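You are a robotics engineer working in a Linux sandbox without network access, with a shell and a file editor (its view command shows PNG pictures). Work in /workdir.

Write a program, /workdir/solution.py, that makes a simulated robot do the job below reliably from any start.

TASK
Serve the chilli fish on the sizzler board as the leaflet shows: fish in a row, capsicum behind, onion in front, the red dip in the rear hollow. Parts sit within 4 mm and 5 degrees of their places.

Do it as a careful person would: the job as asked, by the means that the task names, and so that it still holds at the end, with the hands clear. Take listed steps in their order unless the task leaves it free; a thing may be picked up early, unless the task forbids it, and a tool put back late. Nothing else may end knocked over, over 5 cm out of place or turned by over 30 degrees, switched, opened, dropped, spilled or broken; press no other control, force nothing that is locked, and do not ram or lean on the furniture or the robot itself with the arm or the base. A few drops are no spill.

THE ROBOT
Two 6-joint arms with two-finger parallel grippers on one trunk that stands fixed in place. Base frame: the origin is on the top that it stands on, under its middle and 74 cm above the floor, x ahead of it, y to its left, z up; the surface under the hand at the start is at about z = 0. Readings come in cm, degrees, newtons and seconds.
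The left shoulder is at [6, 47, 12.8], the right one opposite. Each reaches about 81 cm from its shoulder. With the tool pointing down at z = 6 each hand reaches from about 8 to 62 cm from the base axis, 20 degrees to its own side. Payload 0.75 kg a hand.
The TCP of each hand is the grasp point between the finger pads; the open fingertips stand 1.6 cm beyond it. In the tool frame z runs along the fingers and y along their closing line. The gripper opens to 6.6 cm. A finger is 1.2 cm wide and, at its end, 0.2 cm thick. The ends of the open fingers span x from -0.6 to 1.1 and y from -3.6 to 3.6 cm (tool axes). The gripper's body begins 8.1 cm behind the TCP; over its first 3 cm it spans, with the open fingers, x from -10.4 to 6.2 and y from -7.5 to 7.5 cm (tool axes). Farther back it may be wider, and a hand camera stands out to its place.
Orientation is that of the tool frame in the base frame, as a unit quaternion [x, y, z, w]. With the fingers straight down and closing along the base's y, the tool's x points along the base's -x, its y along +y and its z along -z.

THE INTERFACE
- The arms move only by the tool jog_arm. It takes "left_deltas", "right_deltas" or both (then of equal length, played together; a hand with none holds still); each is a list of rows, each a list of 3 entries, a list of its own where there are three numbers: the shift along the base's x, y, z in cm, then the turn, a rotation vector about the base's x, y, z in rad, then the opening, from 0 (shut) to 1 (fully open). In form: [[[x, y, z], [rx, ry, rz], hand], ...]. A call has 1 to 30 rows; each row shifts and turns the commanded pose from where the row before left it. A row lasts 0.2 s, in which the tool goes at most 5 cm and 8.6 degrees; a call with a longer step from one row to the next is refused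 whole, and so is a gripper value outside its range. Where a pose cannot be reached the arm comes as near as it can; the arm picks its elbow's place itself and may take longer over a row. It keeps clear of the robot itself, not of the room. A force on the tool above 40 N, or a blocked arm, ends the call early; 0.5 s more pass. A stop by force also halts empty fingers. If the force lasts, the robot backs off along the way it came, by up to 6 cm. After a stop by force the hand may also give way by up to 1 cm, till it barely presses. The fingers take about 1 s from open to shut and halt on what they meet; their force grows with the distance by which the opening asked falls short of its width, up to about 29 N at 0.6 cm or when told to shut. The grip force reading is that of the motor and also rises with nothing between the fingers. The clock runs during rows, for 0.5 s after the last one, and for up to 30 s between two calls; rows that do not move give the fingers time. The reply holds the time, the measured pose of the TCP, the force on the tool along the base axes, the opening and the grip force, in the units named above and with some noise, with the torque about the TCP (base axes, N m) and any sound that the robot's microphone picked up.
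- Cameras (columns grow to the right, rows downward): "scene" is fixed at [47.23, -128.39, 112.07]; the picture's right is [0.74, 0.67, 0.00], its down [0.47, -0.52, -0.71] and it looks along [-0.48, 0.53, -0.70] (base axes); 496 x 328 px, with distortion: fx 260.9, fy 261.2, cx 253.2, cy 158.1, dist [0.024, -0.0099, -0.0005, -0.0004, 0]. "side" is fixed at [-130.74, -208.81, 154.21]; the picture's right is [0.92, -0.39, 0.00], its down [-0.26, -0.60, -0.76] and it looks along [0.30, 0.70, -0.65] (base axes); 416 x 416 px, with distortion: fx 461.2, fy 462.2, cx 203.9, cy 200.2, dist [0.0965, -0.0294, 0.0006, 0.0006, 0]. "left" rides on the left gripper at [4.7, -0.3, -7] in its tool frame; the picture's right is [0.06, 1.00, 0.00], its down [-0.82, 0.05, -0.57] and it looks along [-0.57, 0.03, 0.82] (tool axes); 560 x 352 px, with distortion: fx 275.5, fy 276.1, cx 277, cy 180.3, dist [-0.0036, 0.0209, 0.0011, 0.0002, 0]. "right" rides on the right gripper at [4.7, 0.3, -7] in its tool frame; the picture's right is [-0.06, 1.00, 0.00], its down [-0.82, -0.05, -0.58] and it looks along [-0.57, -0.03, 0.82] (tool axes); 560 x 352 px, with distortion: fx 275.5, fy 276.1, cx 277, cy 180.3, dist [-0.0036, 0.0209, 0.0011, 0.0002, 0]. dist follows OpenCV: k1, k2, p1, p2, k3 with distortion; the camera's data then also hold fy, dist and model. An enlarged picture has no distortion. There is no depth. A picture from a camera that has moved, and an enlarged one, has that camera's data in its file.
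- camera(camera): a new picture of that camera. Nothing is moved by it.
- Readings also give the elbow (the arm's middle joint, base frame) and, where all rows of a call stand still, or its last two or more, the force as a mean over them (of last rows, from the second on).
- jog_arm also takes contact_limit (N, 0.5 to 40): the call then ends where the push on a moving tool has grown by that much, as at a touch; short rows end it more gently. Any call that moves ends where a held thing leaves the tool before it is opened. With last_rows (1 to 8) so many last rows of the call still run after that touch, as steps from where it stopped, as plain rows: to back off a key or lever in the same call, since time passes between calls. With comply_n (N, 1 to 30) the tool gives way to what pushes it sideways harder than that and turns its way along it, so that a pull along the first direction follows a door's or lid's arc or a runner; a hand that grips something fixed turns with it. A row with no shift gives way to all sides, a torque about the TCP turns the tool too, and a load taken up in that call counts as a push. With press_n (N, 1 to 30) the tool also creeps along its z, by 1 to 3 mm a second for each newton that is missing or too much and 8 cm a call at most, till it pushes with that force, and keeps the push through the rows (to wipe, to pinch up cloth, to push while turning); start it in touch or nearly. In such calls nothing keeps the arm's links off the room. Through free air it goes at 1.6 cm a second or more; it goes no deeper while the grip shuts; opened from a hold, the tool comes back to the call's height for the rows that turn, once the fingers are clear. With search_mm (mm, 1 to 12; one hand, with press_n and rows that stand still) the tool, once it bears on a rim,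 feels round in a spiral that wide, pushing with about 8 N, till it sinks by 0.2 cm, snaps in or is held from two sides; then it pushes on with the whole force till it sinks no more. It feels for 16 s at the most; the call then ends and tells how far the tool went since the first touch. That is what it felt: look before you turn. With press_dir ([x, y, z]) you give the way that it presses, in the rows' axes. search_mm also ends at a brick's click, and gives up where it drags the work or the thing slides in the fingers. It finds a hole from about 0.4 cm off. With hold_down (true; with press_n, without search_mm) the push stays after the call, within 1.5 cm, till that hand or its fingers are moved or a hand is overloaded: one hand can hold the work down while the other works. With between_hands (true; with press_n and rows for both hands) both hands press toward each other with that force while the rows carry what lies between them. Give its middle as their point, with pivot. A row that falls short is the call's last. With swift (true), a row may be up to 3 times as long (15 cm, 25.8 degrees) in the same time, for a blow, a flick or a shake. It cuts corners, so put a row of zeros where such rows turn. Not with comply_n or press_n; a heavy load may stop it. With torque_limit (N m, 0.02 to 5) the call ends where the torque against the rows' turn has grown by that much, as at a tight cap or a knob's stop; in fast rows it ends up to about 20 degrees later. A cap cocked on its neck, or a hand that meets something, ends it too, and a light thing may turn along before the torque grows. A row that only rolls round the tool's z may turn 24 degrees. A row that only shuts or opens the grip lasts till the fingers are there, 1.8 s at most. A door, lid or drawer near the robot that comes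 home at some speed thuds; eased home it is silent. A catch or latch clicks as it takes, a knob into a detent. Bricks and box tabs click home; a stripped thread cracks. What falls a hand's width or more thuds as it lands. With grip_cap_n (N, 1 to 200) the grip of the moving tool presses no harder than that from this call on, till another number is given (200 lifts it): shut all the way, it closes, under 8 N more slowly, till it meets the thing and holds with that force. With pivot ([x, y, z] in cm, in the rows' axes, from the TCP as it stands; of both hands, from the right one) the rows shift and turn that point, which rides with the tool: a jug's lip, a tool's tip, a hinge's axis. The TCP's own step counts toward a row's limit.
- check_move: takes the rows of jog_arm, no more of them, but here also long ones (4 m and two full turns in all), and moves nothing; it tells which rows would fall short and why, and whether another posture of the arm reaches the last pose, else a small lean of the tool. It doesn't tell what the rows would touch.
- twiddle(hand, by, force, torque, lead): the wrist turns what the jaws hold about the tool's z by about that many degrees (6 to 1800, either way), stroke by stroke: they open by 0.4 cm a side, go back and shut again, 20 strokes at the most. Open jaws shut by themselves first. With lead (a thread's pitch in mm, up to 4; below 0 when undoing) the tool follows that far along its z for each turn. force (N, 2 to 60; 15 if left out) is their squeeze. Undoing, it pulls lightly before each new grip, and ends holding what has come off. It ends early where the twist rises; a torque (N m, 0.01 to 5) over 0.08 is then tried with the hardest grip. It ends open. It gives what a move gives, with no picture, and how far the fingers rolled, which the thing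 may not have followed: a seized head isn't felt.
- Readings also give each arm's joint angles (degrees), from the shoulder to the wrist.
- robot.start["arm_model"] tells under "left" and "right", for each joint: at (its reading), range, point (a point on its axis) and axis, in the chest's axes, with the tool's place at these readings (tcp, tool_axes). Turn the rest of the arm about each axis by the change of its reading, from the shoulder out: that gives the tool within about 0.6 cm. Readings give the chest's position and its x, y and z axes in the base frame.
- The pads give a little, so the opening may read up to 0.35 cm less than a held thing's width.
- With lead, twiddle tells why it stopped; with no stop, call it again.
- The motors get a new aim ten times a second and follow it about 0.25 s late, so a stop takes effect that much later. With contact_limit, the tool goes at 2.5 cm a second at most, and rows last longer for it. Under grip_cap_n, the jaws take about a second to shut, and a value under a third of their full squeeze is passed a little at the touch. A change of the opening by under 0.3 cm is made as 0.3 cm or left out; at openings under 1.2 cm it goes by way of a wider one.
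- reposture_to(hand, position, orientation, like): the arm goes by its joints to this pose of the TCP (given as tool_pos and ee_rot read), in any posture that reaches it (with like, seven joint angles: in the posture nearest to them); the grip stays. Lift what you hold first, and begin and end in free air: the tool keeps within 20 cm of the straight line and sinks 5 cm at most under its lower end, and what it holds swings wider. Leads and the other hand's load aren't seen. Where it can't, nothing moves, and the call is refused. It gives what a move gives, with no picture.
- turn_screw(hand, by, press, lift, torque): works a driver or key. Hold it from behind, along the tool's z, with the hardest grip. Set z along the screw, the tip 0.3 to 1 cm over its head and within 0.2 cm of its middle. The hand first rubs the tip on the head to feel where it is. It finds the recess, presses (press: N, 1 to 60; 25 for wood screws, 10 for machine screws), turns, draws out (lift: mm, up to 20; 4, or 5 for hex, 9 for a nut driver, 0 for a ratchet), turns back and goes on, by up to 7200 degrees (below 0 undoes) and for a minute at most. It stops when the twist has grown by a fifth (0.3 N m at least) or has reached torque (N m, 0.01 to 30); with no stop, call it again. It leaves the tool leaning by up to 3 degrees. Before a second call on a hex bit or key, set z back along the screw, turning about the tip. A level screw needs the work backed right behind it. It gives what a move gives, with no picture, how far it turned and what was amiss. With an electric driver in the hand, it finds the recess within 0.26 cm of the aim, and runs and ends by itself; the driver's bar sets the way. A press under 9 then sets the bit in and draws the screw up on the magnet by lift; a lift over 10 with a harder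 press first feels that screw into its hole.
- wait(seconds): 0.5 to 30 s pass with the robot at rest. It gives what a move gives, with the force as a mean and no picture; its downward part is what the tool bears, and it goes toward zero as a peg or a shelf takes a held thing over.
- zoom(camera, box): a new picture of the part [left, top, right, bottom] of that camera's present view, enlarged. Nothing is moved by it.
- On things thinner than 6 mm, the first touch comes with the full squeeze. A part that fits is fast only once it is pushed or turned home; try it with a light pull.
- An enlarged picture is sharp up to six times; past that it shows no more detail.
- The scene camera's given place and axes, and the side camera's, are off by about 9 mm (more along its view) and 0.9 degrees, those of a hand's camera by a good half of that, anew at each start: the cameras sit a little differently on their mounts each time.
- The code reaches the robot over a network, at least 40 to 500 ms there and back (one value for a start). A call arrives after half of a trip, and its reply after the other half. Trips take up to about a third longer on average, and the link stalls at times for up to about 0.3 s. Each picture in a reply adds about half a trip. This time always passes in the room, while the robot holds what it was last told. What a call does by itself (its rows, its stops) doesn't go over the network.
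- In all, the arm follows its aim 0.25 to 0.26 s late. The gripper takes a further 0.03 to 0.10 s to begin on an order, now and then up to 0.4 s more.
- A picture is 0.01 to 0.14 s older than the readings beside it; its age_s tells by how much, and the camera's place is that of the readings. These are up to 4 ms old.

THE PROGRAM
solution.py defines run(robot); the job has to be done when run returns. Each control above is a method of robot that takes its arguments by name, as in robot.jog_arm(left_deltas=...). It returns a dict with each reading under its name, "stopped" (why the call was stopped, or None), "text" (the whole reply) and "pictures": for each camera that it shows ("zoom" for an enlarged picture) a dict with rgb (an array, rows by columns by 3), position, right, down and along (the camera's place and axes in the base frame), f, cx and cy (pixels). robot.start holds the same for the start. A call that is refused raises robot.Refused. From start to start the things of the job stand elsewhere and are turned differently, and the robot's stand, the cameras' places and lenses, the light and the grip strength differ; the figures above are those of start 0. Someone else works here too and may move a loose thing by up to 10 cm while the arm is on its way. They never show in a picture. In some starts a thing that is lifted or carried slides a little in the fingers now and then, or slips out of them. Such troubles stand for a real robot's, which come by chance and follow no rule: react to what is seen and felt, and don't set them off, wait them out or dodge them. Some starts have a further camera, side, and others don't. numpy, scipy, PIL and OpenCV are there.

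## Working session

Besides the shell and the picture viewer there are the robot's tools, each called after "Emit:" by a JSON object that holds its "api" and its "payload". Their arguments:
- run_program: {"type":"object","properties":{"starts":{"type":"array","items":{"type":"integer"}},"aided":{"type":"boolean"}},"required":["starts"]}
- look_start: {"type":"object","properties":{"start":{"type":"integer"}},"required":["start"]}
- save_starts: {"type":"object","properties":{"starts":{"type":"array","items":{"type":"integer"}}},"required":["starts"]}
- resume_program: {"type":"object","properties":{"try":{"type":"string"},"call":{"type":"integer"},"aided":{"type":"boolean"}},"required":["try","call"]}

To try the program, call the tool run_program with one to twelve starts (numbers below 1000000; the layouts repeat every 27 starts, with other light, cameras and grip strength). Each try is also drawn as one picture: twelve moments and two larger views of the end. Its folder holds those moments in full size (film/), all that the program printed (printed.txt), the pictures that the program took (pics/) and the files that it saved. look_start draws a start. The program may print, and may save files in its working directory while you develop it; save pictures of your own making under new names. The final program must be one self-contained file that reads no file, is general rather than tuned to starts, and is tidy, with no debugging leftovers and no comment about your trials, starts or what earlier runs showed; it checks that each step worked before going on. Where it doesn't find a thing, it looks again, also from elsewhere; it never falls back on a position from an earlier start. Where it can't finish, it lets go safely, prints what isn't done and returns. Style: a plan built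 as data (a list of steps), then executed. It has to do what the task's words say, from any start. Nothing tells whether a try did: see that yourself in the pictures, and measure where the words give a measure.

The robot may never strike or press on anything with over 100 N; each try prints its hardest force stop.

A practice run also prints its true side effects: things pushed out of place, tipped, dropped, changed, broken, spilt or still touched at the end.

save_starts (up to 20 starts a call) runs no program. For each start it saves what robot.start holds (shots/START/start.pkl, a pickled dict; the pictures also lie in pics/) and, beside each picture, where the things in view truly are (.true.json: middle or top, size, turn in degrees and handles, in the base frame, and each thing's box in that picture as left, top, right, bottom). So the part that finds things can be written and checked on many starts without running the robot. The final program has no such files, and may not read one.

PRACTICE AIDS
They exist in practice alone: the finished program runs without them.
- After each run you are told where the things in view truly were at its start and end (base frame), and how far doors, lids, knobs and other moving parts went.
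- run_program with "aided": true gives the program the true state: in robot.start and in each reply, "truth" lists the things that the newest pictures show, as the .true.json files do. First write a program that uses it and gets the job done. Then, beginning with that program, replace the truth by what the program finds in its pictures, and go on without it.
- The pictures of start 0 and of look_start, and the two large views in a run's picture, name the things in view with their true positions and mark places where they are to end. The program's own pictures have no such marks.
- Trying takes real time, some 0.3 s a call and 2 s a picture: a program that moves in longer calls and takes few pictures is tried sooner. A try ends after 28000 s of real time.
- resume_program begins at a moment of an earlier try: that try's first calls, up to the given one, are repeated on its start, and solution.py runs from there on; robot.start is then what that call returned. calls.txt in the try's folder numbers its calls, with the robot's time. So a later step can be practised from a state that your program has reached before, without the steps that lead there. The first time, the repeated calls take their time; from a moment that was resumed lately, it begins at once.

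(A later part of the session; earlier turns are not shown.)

```bash
cd /workdir && ls && wc -l src/*.py && cat src/10_geom.py src/20_arm.py
```

```text
__pycache__
dev
old
pics
runs
shots
solution.py
src
start0
tab.py
   96 src/10_geom.py
  208 src/20_arm.py
  217 src/30_view.py
  208 src/40_shapes.py
  126 src/45_sight.py
   68 src/50_calib.py
  174 src/55_kinds.py
  229 src/60_scene.py
   89 src/65_route.py
  456 src/70_work.py
   27 src/80_plan.py
 1898 total
import collections
import contextlib
import copy
import itertools

import cv2
import numpy as np
from scipy import ndimage
from scipy.spatial.transform import Rotation


# ------------------------------------------------------------------ geometry
# Poses are 4 x 4 matrices in cm; yaws are in degrees.

UP = np.array([0.0, 0.0, 1.0])
DOWN = np.diag([-1.0, 1.0, -1.0])


def turn(rotvec):
    return cv2.Rodrigues(np.asarray(rotvec, float))[0]


def rotvec_of(matrix):
    return Rotation.from_matrix(matrix[:3, :3]).as_rotvec()


def pose(position=(0, 0, 0), rotation=np.eye(3)):
    result = np.eye(4)
    result[:3, :3], result[:3, 3] = rotation, position
    return result


def flat(x=0.0, y=0.0, z=0.0, yaw=0.0):
    """The pose of something that stands level."""
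    return pose((x, y, z), turn(UP * np.radians(yaw)))


def inverse(frame):
    return pose(-frame[:3, :3].T @ frame[:3, 3], frame[:3, :3].T)


def place(frame, points):
    return np.asarray(points, float) @ frame[:3, :3].T + frame[:3, 3]


def moved(frames, shift):
    result = np.array(frames)
    result[..., :3, 3] += shift
    return result


def offset(frame, goal):
    """Shift and rotation vector from one pose to another, along the base axes."""
    return np.r_[goal[:3, 3] - frame[:3, 3], cv2.Rodrigues(goal[:3, :3] @ frame[:3, :3].T)[0].ravel()]


def apart(first, second):
    """The level distance between two poses."""
    return np.linalg.norm(first[:2, 3] - second[:2, 3])


def shifted(frame, step):
    """A pose moved by a shift and a rotation vector about its origin, both along the base axes."""
    return pose(frame[:3, 3] + step[:3], turn(step[3:]) @ frame[:3, :3])


def yaw_of(frame):
    return np.degrees(np.arctan2(frame[1, 0] - frame[0, 1], frame[0, 0] + frame[1, 1]))


def tilt_of(frame):
    return np.degrees(np.arccos(np.clip(frame[2, 2], -1, 1)))


def levelled(frame, pivot):
    """A pose set level by turning it about one of its points."""
    return flat(*place(frame, pivot), yaw_of(frame)) @ pose(-np.asarray(pivot, float))


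def wrap(angle, period=360.0):
    return (angle + period / 2) % period - period / 2


def unit(vectors):
    return vectors / (np.linalg.norm(vectors, axis=-1, keepdims=True) + 1e-12)


def at_height(points, z):
    return np.c_[points, np.zeros(len(points)) + z]


def tool_pose(position, yaw=0.0, lean=0.0):
    """Fingers down, the camera looking toward yaw; lean tips the fingers that way."""
    return pose(position, turn(UP * np.radians(yaw)) @ turn([0, -np.radians(lean), 0]) @ DOWN)


# ------------------------------------------------------------------ the arms

JOINTS = [0, 1, 3, 4, 5, 6]
FULL_GAP = 6.6
FULL_SPAN = 59.3
FULL_TURN = 75.3
STILL = [[0, 0, 0], [0, 0, 0]]


class Trouble(Exception):
    """A step did not work; the message says why."""


def camera_pose(picture):
    axes = np.transpose([picture["right"], picture["down"], picture["along"]])
    return pose(picture["position"], Rotation.from_matrix(axes).as_matrix())


class Arm:
    """One arm. Its pose follows from the readings, the calibrated joint bias and the drift seen on the spot."""

    def __init__(self, robot, side):
        self.robot, self.side = robot, side
        self.sign = 1 if side == "left" else -1
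        model = robot.start["arm_model"][side]
        chest = np.array(robot.start["chest position"], float)
        self.rest = np.radians(model["at"])[JOINTS]
        self.range = np.radians(model["range"])[JOINTS]
        self.points = np.array(model["point"])[JOINTS] + chest
        self.axes = unit(np.array(model["axis"], float)[JOINTS])
        self.tool = pose(model["tcp"] + chest, Rotation.from_matrix(np.transpose(model["tool_axes"])).as_matrix())
        self.shoulder = self.points[1]
        self.upper, self.fore, self.hand = np.linalg.norm(
            np.diff([*self.points[[1, 2, 4]], self.tool[:3, 3]], axis=0), axis=1)
        self.bias = np.zeros(6)
        self.drift = np.eye(4)
        self.slack = np.zeros(6)
        self.grip = 1.0
        self.read(robot.start)
        self.given_mount = inverse(self.pose) @ camera_pose(robot.start["pictures"][side])
        self.mount = self.given_mount

    def forward(self, q):
        """The tool's pose, and a point and the axis of each joint."""
        frame, points, axes = np.eye(4), [], []
        for point, axis, angle in zip(self.points, self.axes, q - self.rest):
            points.append(frame[:3, :3] @ point + frame[:3, 3])
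            axes.append(frame[:3, :3] @ axis)
            rotation = turn(axis * angle)
            frame = frame @ pose(point - rotation @ point, rotation)
        return frame @ self.tool, np.array(points), np.array(axes)

    def solve(self, goal, q):
        """Joint angles for a pose, and whether they reach it within the joints' limits."""
        q = np.array(q, float)
        for _ in range(40):
            frame, points, axes = self.forward(q)
            error = offset(frame, goal) * [1, 1, 1, 20, 20, 20]
            if np.abs(error).max() < 1e-3:
                break
            jacobian = np.vstack([np.cross(axes, frame[:3, 3] - points).T, 20 * axes.T])
            step = np.linalg.solve(jacobian.T @ jacobian + 0.05 * np.eye(6), jacobian.T @ error)
            q += step * min(1, 0.3 / np.abs(step).max())
        return q, np.minimum(q - self.range[:, 0], self.range[:, 1] - q).min() > 0.01 and np.abs(error).max() < 0.03

    def behind(self, tools, distance):
        """The point that lies so far up the hand, seen from the shoulder."""
        return tools[..., :3, 3] - distance * tools[..., :3, 2] - self.shoulder

    def wrist(self, tools):
        """For poses: how far the wrist is from the shoulder, and by how many degrees it is bent and rolled."""
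        wrist = self.behind(tools, self.hand)
        span = np.linalg.norm(wrist, axis=-1, keepdims=True)
        bend = np.arccos(np.clip((span ** 2 + self.fore ** 2 - self.upper ** 2) / (2 * span * self.fore), -1, 1))
        slope = np.arcsin(wrist[..., 2:] / span) - bend
        forearm = np.concatenate([unit(wrist[..., :2]) * np.cos(slope), np.sin(slope)], -1)
        x, y, z = np.moveaxis((forearm[..., None] * tools[..., :3, :3]).sum(-2), -1, 0)
        return span[..., 0], np.degrees(np.arccos(np.clip(z, -1, 1))), np.degrees(np.arctan2(-y, -x))

    def overturn(self, tools):
        """By how many degrees poses would turn the shoulder too far inward."""
        return -self.sign * self.bearing(tools, self.hand) - np.degrees(self.bias[0]) - FULL_TURN

    def strain(self, tools):
        """How near poses are to the edge of the reach: 0 well inside, 1 at the edge, infinite beyond."""
        span, pitch, roll = self.wrist(tools)
        near = 15.3 + 2.7 * np.minimum(1, 2 * np.abs(np.sin(np.radians(roll))))
        body = np.linalg.norm(self.behind(tools, 9)[..., :2], axis=-1)
        worst = 1 + np.max([(span - FULL_SPAN) / 5, (pitch - 119) / 14, (20 - pitch) / 15, (np.abs(roll) - 160) / 20,
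                            (near - body) / 3, self.overturn(tools) / 8], axis=0)
        return np.where(worst > 1, np.inf, np.maximum(worst, 0) ** 2)

    def drawn_in(self, tool):
        """A pose moved toward the shoulder, away from it or round it till the arm reaches it."""
        wrist, body = self.behind(tool, self.hand), self.behind(tool, 9)
        outward = max(18 - np.hypot(*body[:2]), 0) - max(np.linalg.norm(wrist) - FULL_SPAN, 0) * 1.1
        back = self.sign * np.radians(max(self.overturn(tool), 0))
        return moved(tool, outward * unit(body * [1, 1, 0]) + back * np.cross(UP, wrist))

    def bearing(self, tools, distance=0):
        x, y, _ = np.moveaxis(self.behind(tools, distance), -1, 0)
        return np.degrees(np.arctan2(y, x))

    def way(self, goal, step):
        """Poses along the straight way to a pose, turning the way round that the wrist can.

        A shut hand's lean turns along with it, which keeps what it holds level; an open hand's does not.
        """
        ends, along = (self.pose, goal), float(self.grip == 0)
        rough = [self.bearing(tool, self.hand) + self.wrist(tool)[2] for tool in ends]
        yaws = [yaw + wrap(yaw_of(tool @ pose(rotation=DOWN)) - yaw) for tool, yaw in zip(ends, rough)]
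        rolls = [yaw - self.bearing(tool) for tool, yaw in zip(ends, yaws)]
        leans = [rotvec_of(inverse(tool_pose(UP, yaw - roll * (1 - along))) @ tool @ flat(yaw=roll * (1 - along)))
                 for tool, yaw, roll in zip(ends, yaws, rolls)]
        spots = [tool[:3, 3] for tool in ends]
        angle = abs(yaws[1] - yaws[0]) + np.degrees(np.linalg.norm(leans[1] - leans[0]))
        count = int(np.ceil(max(np.linalg.norm(spots[1] - spots[0]) / step, angle / min(6.0, 3 * step), 1)))
        tools = []
        for share in np.arange(count + 1) / count:
            spot, roll, lean = (a + share * (b - a) for a, b in (spots, rolls, leans))
            level = tool_pose(spot, self.bearing(pose(spot)) + roll * along)
            tools.append(level @ pose(rotation=turn(lean)) @ flat(yaw=roll * (along - 1)))
        return tools

    def read(self, reply):
        side = self.side
        read = pose(reply[side + "_tool_pos"], Rotation.from_quat(reply[side + "_ee_rot"]).as_matrix())
        self.reading = self.solve(read, np.radians(reply[side + "_joint angles"])[JOINTS])[0]
        self.gap = reply[side + "_finger_gap"]
        self.force = np.array(reply[side + "_contact_force"])
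        self.reply = reply

    @property
    def pose(self):
        return self.drift @ self.forward(self.reading + self.bias)[0]

    def send(self, rows, **options):
        reply = self.robot.jog_arm(**{self.side + "_deltas": rows}, **options)
        self.read(reply)
        return reply["stopped"]

    def dead_band(self, q):
        """By how much the command leads each joint in the middle of its dead band, and half that band's width."""
        reach = np.hypot(*(self.forward(q)[1][4] - self.shoulder)[:2])
        return (np.radians([0, -0.1 - 0.025 * reach, -0.45, 0, 0, 0]),
                np.radians([0.09, 0.18 + 0.02 * reach, 0.31, 0.03, 0.06, 0.07]))

    def follow(self, tools, rest=1):
        """Passes through poses, leading each joint by its friction, then stands still for some rows."""
        before, slack, run, rows = self.reading, self.slack, np.zeros(6), []
        sag, band = self.dead_band(before)
        aim = self.forward(before + sag + slack * band)[0]
        for tool in tools:
            q, reached = self.solve(inverse(self.drift) @ tool, before + self.bias)
            if not reached:
                raise Trouble("a pose is out of the %s arm's reach" % self.side)
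            q -= self.bias
            push = np.clip((q - before) / np.radians(0.08), -1, 1)
            slack = slack + np.abs(push) * (np.sign(push) - slack)
            run = np.where(run * push > -1e-9, run, 0) + q - before
            sag, band = self.dead_band(q)
            step = offset(aim, self.forward(q + sag + slack * band)[0])
            pieces = int(max(np.linalg.norm(step[:3]) / 4.8, np.linalg.norm(step[3:]) / 0.145)) + 1
            rows += [[list(step[:3] / pieces), list(step[3:] / pieces), self.grip]] * pieces
            aim, before = shifted(aim, step), q
        rows += [STILL + [self.grip]] * rest
        for first in range(0, len(rows), 30):
            stopped = self.send(rows[first:first + 30])
            if stopped:
                self.slack = np.ones(6) * [0, 1, 1, 0, 0, 0]
                raise Trouble("the %s arm was stopped (%s)" % (self.side, stopped))
        excess = self.reading - before
        run = np.degrees(run + excess)
        self.slack = np.where((run * slack > 0.15) | (np.abs(run) > 1), np.sign(run), np.clip(slack - excess / band, -1, 1))

    def eased(self, goal):
        """A goal without a last small lift, which the shoulder's friction would spoil."""
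        rise = goal[2, 3] - self.pose[2, 3]
        return moved(goal, -rise * UP) if 0 < rise < 0.3 else goal

    def miss(self, goal):
        return np.abs(offset(self.pose, self.eased(goal)) * [1, 1, 1, 6, 6, 6]).max()

    def go(self, goal, step=3.0, within=1.0, tries=3):
        """Moves straight to a pose, by step cm a row, and tries again till it is within so many cm."""
        for _ in range(tries):
            self.follow(self.way(self.eased(goal), step)[1:], 1 if within > 0.3 else 4)
            if self.miss(goal) < within:
                return
        if self.miss(goal) > within + 1.2:
            raise Trouble("the %s hand does not get where it should" % self.side)

    def glide(self, goal, step):
        """Moves straight toward a pose, as far as the arm reaches."""
        self.follow([self.drawn_in(tool) for tool in self.way(goal, step)[1:]])

    def set_gap(self, gap, **options):
        self.grip = float(np.clip(gap / FULL_GAP, 0, 1))
        self.send([STILL + [self.grip]] * 3, **options)

    def open(self):
        if self.grip < 1:
            self.set_gap(FULL_GAP)

    def look(self):
        return View(self.robot.camera(camera=self.side)["pictures"][self.side], self)
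```

```bash
cd /workdir && cat src/70_work.py
```

```text
# ------------------------------------------------------------------ the work

# Places for the hands, as x, y to the hand's own side, yaw toward that side, and lean.
PARK = (26, 40, 0, 0)
SURVEYS = [[(43, 14, 0, 0), (28, 6, 0, -18), (25, 26, 0, -18), (37, 34, 0, -18), (43, 54, 0, -18), (28, 54, 0, -18)],
           [(32, 58, 0, -12), (34, 46, 70, -6), (34, 42, -70, -6), (32, 24, -90, -6), (30, 8, -90, -6), (30, 6, 0, -6)]]
# Where the hands look at the board from, as x, y to the hand's own side and z, to calibrate the joints.
BOARD_LOOKS = [(-4, 36, 14), (2, 28, 24), (10, 24, 16), (0, 10, 14), (-14, 6, 13), (-12, 18, 25), (-18, 24, 13)]
# A step is given up after so many moves; each trouble counts as three.
PATIENCE = 30


def slide_of(tool):
    """The way up that runs along the fingers' faces."""
    return unit(UP - tool[2, 1] * tool[:3, 1])


class Load:
    """A thing in hand. Its hold is its pose in the tool frame, and its origin where it was taken from."""

    def __init__(self, arm, thing, grip, shape):
        self.arm, self.thing, self.grip, self.shape, self.origin = arm, thing, grip, shape, thing.frame
        self.hold = self.first_hold = inverse(arm.pose) @ thing.frame

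    def cloud(self):
        return place(self.hold, self.thing.kind.cloud)

    def guesses(self, tool):
        """Poses that the thing may have now: as it was taken, as last seen, slid down, or swung about the pinch."""
        pinch, frame = self.grip.pinch, tool @ self.hold
        sag = unit(np.cross(place(frame, self.thing.kind.cloud.mean(0)) - place(frame, pinch), -UP))
        swung = [shifted(frame @ pose(pinch), np.r_[0, 0, 0, sag * np.radians(angle)]) @ pose(-pinch)
                 for angle in (7, 14, -7, 21, -14, 28, -21, 35)]
        guesses = [tool @ self.first_hold, frame, moved(frame, -0.6 * slide_of(tool)), *swung]
        return guesses[1:] if self.thing.kind.bears else guesses

    def measure(self, view):
        """Takes up how the thing lies between the fingers."""
        kind = self.thing.kind
        if self.arm.gap < max(self.grip.width - 1.2, 0.15):
            raise Trouble("the %s has left the fingers" % kind.name)
        sigma = ((0.1, 0.1, 0.1, 0.08, 0.08, 0.03) if kind.bears else
                 (0.2, 0.2, 0.2, 0.04, 0.04, 0.04 if kind.turns == 1 else 0.001))
        found = best((fit(self.shape, [view], guess, sigma, 0.7, (), self.grip.pinch)
                      for guess in self.guesses(view.tool)), 0.75)
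        note("   feel", "%.2f %d %.2f" % found[1:], offset(view.tool @ self.first_hold @ pose(self.grip.pinch), found.frame @ pose(self.grip.pinch)) * [1, 1, 1, 57, 57, 57], "tilt %.1f gap %.2f" % (tilt_of(found.frame), self.arm.gap), truly(view, self.thing, found.frame))  #DBG
        if found.share > 0.4:
            self.hold = inverse(view.tool) @ found.frame
        elif len(self.shape.outline(view, found.frame)[0]) > 14:
            raise Trouble("the %s does not lie in the fingers as it should" % kind.name)
        self.thing.frame = view.tool @ self.hold

    def held(self):
        return self.arm.gap > 0.2 and "left the tool" not in (self.arm.reply["stopped"] or "")

    def setting(self, frame):
        """The tool pose that sets the thing down at a pose, and how much higher it first touches."""
        kind, held = self.thing.kind, self.grip.tool @ self.hold
        level = levelled(held, self.grip.pinch)
        if kind.turns > 1:
            return frame @ pose(-level[:3, 3]) @ self.grip.tool, 0.0
        tool = frame @ inverse(level) @ self.grip.tool
        return tool, place(frame, kind.cloud)[:, 2].min() - place(tool, self.cloud())[:, 2].min()


class Waiter:
    """Serves things with both arms, one arm at a time."""

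    def __init__(self, robot, plan):
        self.arms = [Arm(robot, side) for side in ("left", "right")]
        self.plan, self.scene, self.load = plan, None, None
        self.served = {}                        # the steps that are done, each with its thing
        self.passed = set()                     # the steps that have been done at some time
        self.spent = collections.Counter()      # the moves and troubles of each step
        self.aim = np.eye(4)                    # the tool pose last tried
        self.mishaps = []                       # the tool poses at which something went wrong
        self.troubles = {}                      # what last went wrong in each step

    # Looking round.

    def stand(self, arm, x, y, yaw, lean):
        arm.drift = np.eye(4)
        goal = tool_pose((x, arm.sign * y, 23), arm.sign * yaw, lean)
        if self.scene is None:
            arm.glide(goal, 3.0)
        else:
            self.travel(arm, goal)

    def park(self, arm):
        if apart(arm.pose, flat(PARK[0], arm.sign * PARK[1])) > 3:
            self.stand(arm, *PARK)

    def sweep(self, places):
        views = []
        for arm in self.arms:
            self.take_over(arm)
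            for spot in places:
                self.stand(arm, *spot)
                arm.open()
                views.append(arm.look())
        return views

    def calibrate(self):
        """Finds how the cameras sit and how far the joints' readings are off. Gives the views taken."""
        for arm in self.arms:
            arm.bias = np.zeros(6)
        views = self.sweep(SURVEYS[0])
        for arm in self.arms:
            share = calibrate_mount(arm, [view for view in views if view.arm is arm])
            note("mount", arm.side, "%.2f" % share)  #DBG
            if share < 0.6:
                raise Trouble("the %s camera does not show the fingers as it should" % arm.side)
        for view in views:
            view.update()
        board, score = Overhead(views, "is wood", 2.0).find(36.6, 22, range(-180, 0, 3), 1)[0]
        if score < 0.3:
            raise Trouble("the board is not to be seen")
        for arm in self.arms[::-1]:
            self.take_over(arm)
            for x, y, z in BOARD_LOOKS:
                spot, target = place(flat(*board[:3, 3]), [(x, arm.sign * y, z), (0, arm.sign * 4, 2)])
                toward = target - spot
                lean = np.clip(np.degrees(np.arctan2(np.hypot(*toward[:2]) + 4, 7 - toward[2])) - 28, -12, 15)
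                goal = arm.drawn_in(tool_pose(spot, np.degrees(np.arctan2(toward[1], toward[0])), lean))
                if arm.strain(moved(goal, -0.5 * UP)) <= 1 or arm.strain(goal) <= 1:
                    arm.glide(goal, 3.0)
                    views.append(arm.look())
        board, shares = calibrate_joints(views, board)
        note("board", board[:2, 3], yaw_of(board), np.array(shares), *(np.degrees(arm.bias) for arm in self.arms))  #DBG
        if np.percentile(shares, 35) < 0.55:
            raise Trouble("the views of the board do not agree")
        return views

    def survey(self):
        """Takes in the whole scene anew; looks again from elsewhere if something is missing."""
        views = self.sweep(SURVEYS[0]) if self.scene else self.calibrate()
        before, self.scene = self.scene, Scene(views, self.scene)
        if self.scene.missing():
            self.scene = Scene(views + self.sweep(SURVEYS[1]), before, tumbled=True)
        note("SURVEY, missing", self.scene.missing())  #DBG
        self.served = {step: thing for step in self.served if self.scene.all(step.on)
                       for thing in self.scene.all(step.what) if self.error(step, thing.frame) < 2}

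    def align(self, view, bearer, spot):
        """Aligns a view with a bearer round a spot; a served dish helps with the board. Gives the doubt."""
        for dish in self.scene.all("dish"):
            if bearer.kind.name == "board" and dish in self.served.values():
                self.scene.align(view, dish, spot)
        return self.scene.align(view, bearer, spot)

    def anchor(self, view, thing, seen, height):
        """Corrects the arm's drift so that a thing is seen where it is known to be, and measures those round it."""
        spot = place(thing.frame, thing.kind.middle)
        view.arm.drift = moved(view.arm.drift, (spot - place(seen, thing.kind.middle)) * [1, 1, height])
        view.update()
        for other in self.scene.things:
            if other not in (thing, *self.served.values()) and not other.kind.bears and other.outside(spot) < 6:
                near = self.scene.sight(other, view, 0.4)
                if near.share > 0.6:
                    other.frame = self.scene.standing(other.kind, near.frame)

    def measure(self, view, thing):
        """Finds where a thing stands. The doubt of the fit that it gives includes that about the thing's bearer."""
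        bearer = self.scene.bearer_of(thing)
        doubt = self.align(view, bearer, place(thing.frame, thing.kind.middle))
        found = self.scene.sight(thing, view, search=True)
        note("   measure", thing.kind.name, "%.2f %d %.2f" % found[1:], found.frame[:3, 3], "%.1f" % yaw_of(found.frame), truly(view, thing, found.frame))  #DBG
        on_tray = bearer.kind.name == "tray"
        if found.share > 0.55:
            thing.frame = self.scene.standing(thing.kind, found.frame)
            self.anchor(view, thing, found.frame, on_tray or np.isinf(doubt))
        return found._replace(doubt=0.0 if on_tray else min(max(found.doubt, doubt), 1.0))

    def home(self, arm, thing):
        """Finds where the hand is against a thing that it is about to take. Gives the view."""
        kind, view, bearer = thing.kind, arm.look(), self.scene.bearer_of(thing)
        spot = place(thing.frame, kind.middle)
        aligned = bearer.kind.name != "tray" and self.align(view, bearer, spot) < np.inf
        found = self.scene.sight(thing, view, search=True)
        note("   home", kind.name, "%.2f %d %.2f" % found[1:], found.frame[:3, 3], "%.1f" % yaw_of(found.frame), truly(view, thing, found.frame))  #DBG
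        if found.share > 0.45:
            if abs(wrap(yaw_of(found.frame) - yaw_of(thing.frame))) > 3:
                thing.frame = flat(*spot, yaw_of(found.frame)) @ pose(-kind.middle)
            self.anchor(view, thing, found.frame, not aligned)
        elif found.count >= 22:
            raise Trouble("the %s is not where it was" % kind.name)
        return view

    def viewpoint(self, thing, tried):
        """An arm and a tool pose for a steep view of a thing, unlike those tried."""
        length, width, _ = np.ptp(thing.kind.cloud, axis=0)
        spot = place(thing.frame, thing.kind.cloud.mean(0) * [1, 1, 0] + UP)
        back, choices = (12 + 0.6 * length) * np.array([-0.3, 0, 0.95]), []
        for arm in self.arms:
            for yaw in range(0, 360, 15):
                for lean in (-16, -8, 0, 10, 20, 30):
                    tool = tool_pose(spot, yaw, lean) @ pose(-arm.mount[:3, 3] - back)
                    way = np.linalg.norm(offset(arm.pose, tool) * [1, 1, 1, 10, 10, 10])
                    endwise = (length - width) / 4 * abs(np.cos(np.radians(yaw - yaw_of(thing.frame))))
                    cost = 2 * arm.strain(tool) + abs(lean + 14) / 15 + way / 25 + endwise
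                    choices.append((cost + shunned(tool, self.mishaps + tried, 4), arm, tool))
        cost, arm, tool = min(choices, key=lambda choice: choice[0])
        if np.isinf(cost):
            raise Trouble("the %s is out of reach" % thing.kind.name)
        return arm, tool

    def inspect(self, thing, marginal):
        """Brings a hand's camera over a thing and measures it. Gives the last view.

        While that leaves doubt, or marginal holds for the pose found, it looks from elsewhere too.
        """
        tried, frames, weights = [], [], []
        for _ in range(3):
            arm, self.aim = self.viewpoint(thing, tried)
            tried.append(self.aim)
            view = self.look_from(arm, self.aim)
            found = self.measure(view, thing)
            thing.upright = thing.upright or found.share > (0.78 if thing.kind.turns == 1 else 0.86)
            if not thing.upright:
                self.scene.examine(thing, [view] + [self.look_from(arm, self.aim @ pose((0, y, 0))) for y in (3.8, -3.8)])
                if not thing.upright:
                    return view
            elif found.share > 0.55:
                frames.append(thing.frame)
                weights.append(min(found.share / 0.7, 1) ** 8 / (found.doubt ** 2 + 0.05 ** 2))
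                steps = [offset(thing.frame, frame) for frame in frames]
                thing.frame = shifted(thing.frame, np.average(steps, 0, weights))
                if sum(weights) > 95 and found.share > 0.66 and not marginal(thing.frame):
                    break
        if not frames:
            raise Trouble("the %s is not where it was" % thing.kind.name)
        return view

    # Moving.

    def take_over(self, arm):
        for other in self.arms:
            if other is not arm:
                self.park(other)

    def travel(self, arm, goal, step=2.5):
        """Takes the hand and what it holds to a pose, or as near above it as keeps them clear of everything."""
        points, margin = hand_cloud(arm.gap, arm.gap), 1.5
        if self.load:
            points, margin = np.vstack([points, self.load.cloud()]), 1.0
        relief = self.scene.relief(self.load and self.load.thing)
        tools = arm.way(goal, step)
        lifts = []
        for tool in tools:
            spots = place(arm.drawn_in(moved(tool, 3 * UP)), points) - 3 * UP
            lifts.append(max((relief.top(spots, 1.2) + margin - spots[:, 2]).max(), 0))
        lifts = ndimage.maximum_filter1d(lifts, 3)
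        if lifts[0] > 0.3:
            arm.glide(moved(tools[0], lifts[0] * UP), 1.5)
        if apart(arm.pose, goal) > 9:
            arm.drift = np.eye(4)
        tools = [arm.drawn_in(moved(tool, lift * UP)) for tool, lift in zip(tools, lifts)]
        arm.follow(tools[1:])
        if arm.miss(tools[-1]) > 0.8:
            arm.go(tools[-1], within=0.8)

    def look_from(self, arm, tool):
        self.take_over(arm)
        self.travel(arm, tool)
        arm.open()
        return arm.look()

    def pick(self, arm, thing, grip):
        kind = thing.kind
        self.aim = thing.frame @ grip.tool
        self.take_over(arm)
        self.travel(arm, self.aim @ pose((0, 0, -6)))
        self.home(arm, thing)
        relief = self.scene.relief(thing)
        room = room_for(kind, thing.frame, grip, relief)
        if room is None:
            raise Trouble("there is no room for the fingers at the %s" % kind.name)
        arm.set_gap(opening(grip, room))
        hand = place(thing.frame @ grip.tool, hand_cloud(opening(grip, room), grip.width))
        low = np.clip((relief.top(hand) + 0.1 - hand[:, 2]).max(), 0, kind.brush)
        high = max(kind.cloud[:, 2].max() + 0.5 - place(grip.tool, TIP)[2], 1.5)
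        slide = slide_of(self.aim)
        for height, step in ((high, 1.5), (low + 0.35, 0.6)):
            arm.go(moved(thing.frame @ grip.tool, height * slide), step, 0.12, 2)
            view = self.home(arm, thing)
        shape = kind.shape if kind.bears else Trace(kind.shape, view, thing.frame, self.scene.in_front(thing))
        self.aim = moved(thing.frame @ grip.tool, low * slide)
        arm.go(self.aim, 0.3, 0.15)
        note("  at", room, offset(arm.pose, self.aim), arm.force)  #DBG
        if arm.pose[2, 3] - self.aim[2, 3] > 0.3:
            raise Trouble("the fingers do not get down beside the %s" % kind.name)
        arm.set_gap(0, grip_cap_n=kind.force)
        note("  shut", arm.gap, grip.width, arm.reply[arm.side + "_finger_force"])  #DBG
        if not max(grip.width - 0.75, 0.2) < arm.gap < grip.width + 0.35:
            raise Trouble("the fingers did not close on the %s as they should" % kind.name)
        self.load = Load(arm, thing, grip, shape)
        lever = np.linalg.norm(kind.cloud - grip.pinch, axis=1).max()
        arm.go(arm.drawn_in(moved(arm.pose, (0.8 + 0.3 * lever) * UP)), 0.8)
        self.load.measure(arm.look())

    def aim_load(self, station):
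        """Looks at the thing in hand and at where it is to go. Gives its setting."""
        load, frame, view = self.load, station.frame, self.load.arm.look()
        load.measure(view)
        if apart(load.origin, frame) > 1.5 or abs(wrap(yaw_of(load.origin) - yaw_of(frame))) > 20:
            self.align(view, station.bearer, place(frame, load.grip.pinch * [1, 1, 0]))
        note("  put", offset(load.arm.pose, load.setting(frame)[0]) * [1, 1, 1, 57, 57, 57], "%.2f" % load.setting(frame)[1])  #DBG
        return load.setting(frame)

    def put(self, station):
        arm, thing, grip, frame = self.load.arm, self.load.thing, self.load.grip, station.frame
        kind, self.aim = thing.kind, frame @ grip.tool
        self.travel(arm, self.load.setting(frame)[0])
        tool, touch = self.aim_load(station)
        arm.go(arm.drawn_in(moved(tool, max(arm.pose[2, 3] - tool[2, 3], touch + 1) * UP)), 1.0, 0.15, 2)
        tool, touch = self.aim_load(station)
        arm.go(moved(tool, (touch + 0.9) * UP), 0.8, 0.1, 2)
        tool, touch = self.aim_load(station)
        arm.go(moved(tool, (touch + (0.4 if station.bearer.kind.name == "dish" else 0.7)) * UP), 0.3, 0.07, 3)
        for rub in kind.rubs:
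            arm.follow(arm.way(moved(tool, frame[:3, :2] @ rub + kind.drop * UP), 0.25)[1:], 3)
            note("  rub", offset(arm.pose, tool) * [1, 1, 1, 57, 57, 57], arm.force)  #DBG
        arm.go(moved(tool, kind.drop * UP), 0.3, 0.15, 1)
        note("  set", offset(arm.pose, tool) * [1, 1, 1, 57, 57, 57], arm.force)  #DBG
        room = room_for(kind, frame, grip, self.scene.relief(thing)) or ROOMS[-1]
        arm.set_gap(max(opening(grip, room), arm.gap + 0.6))
        self.release(frame)
        arm.glide(moved(arm.pose, 2.8 * slide_of(arm.pose)), 0.6)

    def release(self, frame):
        """Takes note that the thing in hand has been let go at a pose."""
        thing, self.load = self.load.thing, None
        if isinstance(thing.kind, Tumbled):
            spot, thing.kind = place(frame, thing.kind.middle), KINDS[thing.kind.name]
            frame = self.scene.standing(thing.kind, flat(*spot, yaw_of(frame)))
        thing.frame = frame
        if thing.kind.name == "lime":
            thing.upright = False

    def let_go(self):
        """After trouble: sets down what is still held where it came from, and lifts the hands clear."""
        if self.load:
            load, arm = self.load, self.load.arm
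            with contextlib.suppress(Trouble):
                if load.held():
                    tool, touch = load.setting(load.origin)
                    self.travel(arm, tool)
                    arm.go(moved(tool, (touch / 2 + 0.2) * UP), 0.5, 0.3, 1)
            self.release(load.origin)
            arm.set_gap(max(arm.gap + 0.6, load.grip.width + 0.5))
        for arm in self.arms:
            if arm.pose[2, 3] < 15:
                arm.set_gap(max(arm.grip * FULL_GAP, arm.gap + 0.6 * (arm.grip == 0)))
                arm.glide(moved(arm.pose, 5 * slide_of(arm.pose)), 1.0)

    # Serving.

    def goal(self, step):
        """A step's place. Those on the dish lie between where it is and where it should be."""
        bearer = self.scene.one(step.on)
        frame = bearer.frame
        if step.on == "dish":
            frame = shifted(frame, offset(frame, self.scene.one("board").frame @ flat(*DISH_SEAT)) / 2)
        return Station(bearer, frame @ flat(*step.seat), 0.0)

    def error(self, step, frame):
        """How far a pose is off a step's place, as a multiple of what the step allows."""
        goal = self.goal(step).frame
        twist = abs(wrap(yaw_of(frame) - yaw_of(goal))) if KINDS[step.what].turns == 1 else 0
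        return max(apart(frame, goal) / step.shift, twist / step.twist)

    def choose(self, step):
        """The thing for a step: the one at its place, or else one that has strayed, or the easiest to bring."""
        goal, things = self.goal(step), self.scene.all(step.what)
        loose = [thing for thing in things if thing not in self.served.values()]
        places = [self.goal(other).frame for other in self.plan if other.what == step.what and other is not step]
        spare = [thing for thing in loose if all(apart(thing.frame, frame) > 1.5 for frame in places)]
        if not spare:
            raise Trouble("no %s is to be seen" % step.what)
        near = min(spare, key=lambda thing: apart(thing.frame, goal.frame))
        if len(spare) == 1 or self.scene.bearer_of(near).kind.name == "dish":
            return near
        return min(spare, key=lambda thing: first_leg(self.scene, self.arms, thing, goal, self.mishaps).cost
                   + apart(thing.frame, goal.frame) / 50)

    def check_neighbours(self, view, thing):
        """Takes back the steps whose things, next to one just set down, look as if they had been pushed."""
        for step, other in list(self.served.items()):
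            if other is not thing and not other.kind.bears and other.outside(thing.frame[:3, 3]) < 5:
                near = self.scene.sight(other, view)
                if near.count > 25 and (near.share < 0.5 or self.error(step, near.frame) > 1.7):
                    note("UNSERVE", step.what, near.share, self.error(step, near.frame))  #DBG
                    del self.served[step]

    def serve(self, step):
        """Brings a thing to its place and checks it there. The more often it has been moved, the more is let pass."""
        thing = self.choose(step)
        for moves in itertools.count():
            limit = 1.45 if step in self.passed and not moves else np.clip(0.7 + 0.15 * moves, 1, 1.45)
            view = self.inspect(thing, lambda frame: min(limit, 1.15) < self.error(step, frame) < limit + 0.7)
            note("CHECK", step.what, moves, "%.2f %.1f" % (apart(thing.frame, self.goal(step).frame), wrap(yaw_of(thing.frame) - yaw_of(self.goal(step).frame))), "t=%d" % max(arm.reply["t"] for arm in self.arms), verdict(step))  #DBG
            if thing.upright and self.error(step, thing.frame) < limit:
                self.served[step] = thing
                self.passed.add(step)
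                self.spent[step] = min(self.spent[step], PATIENCE - 6)
                if moves:
                    self.check_neighbours(view, thing)
                return
            self.spent[step] += 1
            leg = first_leg(self.scene, self.arms, thing, self.goal(step), self.mishaps)
            if np.isinf(leg.cost) or self.spent[step] > PATIENCE:
                raise Trouble("the %s cannot be brought to its place" % step.what)
            note("LEG", leg.arm.side, leg.grip.pinch, leg.grip.width, "tip %.2f lean %d" % (place(leg.grip.tool, TIP)[2], np.degrees(np.arcsin(leg.grip.tool[2, 0]))), "cost %.1f" % leg.cost, leg.start[:2, 3], "->", leg.end.frame[:3, 3], "%d" % yaw_of(leg.end.frame), "tilt %d" % tilt_of(leg.end.frame))  #DBG
            thing.frame = leg.start
            self.pick(leg.arm, thing, leg.grip)
            self.put(leg.end)
            if thing.kind.bears and apart(leg.start, leg.end.frame) > 1.5:
                self.survey()
                thing = self.choose(step)

    def next_step(self):
        """The first step that is neither done nor given up; none if the first of all has been given up."""
        steps = [step for step in self.plan if step not in self.served and self.spent[step] < PATIENCE]
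        return steps[0] if steps and self.spent[self.plan[0]] < PATIENCE else None

    def go_through(self):
        """Does or checks each step of the plan in its order. After trouble it looks round and goes on from there."""
        self.served, unsure = {}, self.scene is None
        while step := self.next_step():
            try:
                if unsure:
                    self.let_go()
                    self.survey()
                else:
                    self.serve(step)
                unsure = False
            except Trouble as trouble:
                note("TROUBLE", step.what, trouble)  #DBG
                self.spent[step] += 3
                self.mishaps.append(self.aim)
                self.troubles[step], unsure = trouble, True

    def work(self):
        """Goes through the plan till a whole round finds everything in its place."""
        spent = None
        while spent != self.spent:
            spent = self.spent.copy()
            note("ROUND")  #DBG
            self.go_through()

    def leave(self):
        self.let_go()
        for arm in self.arms:
            self.park(arm)
```

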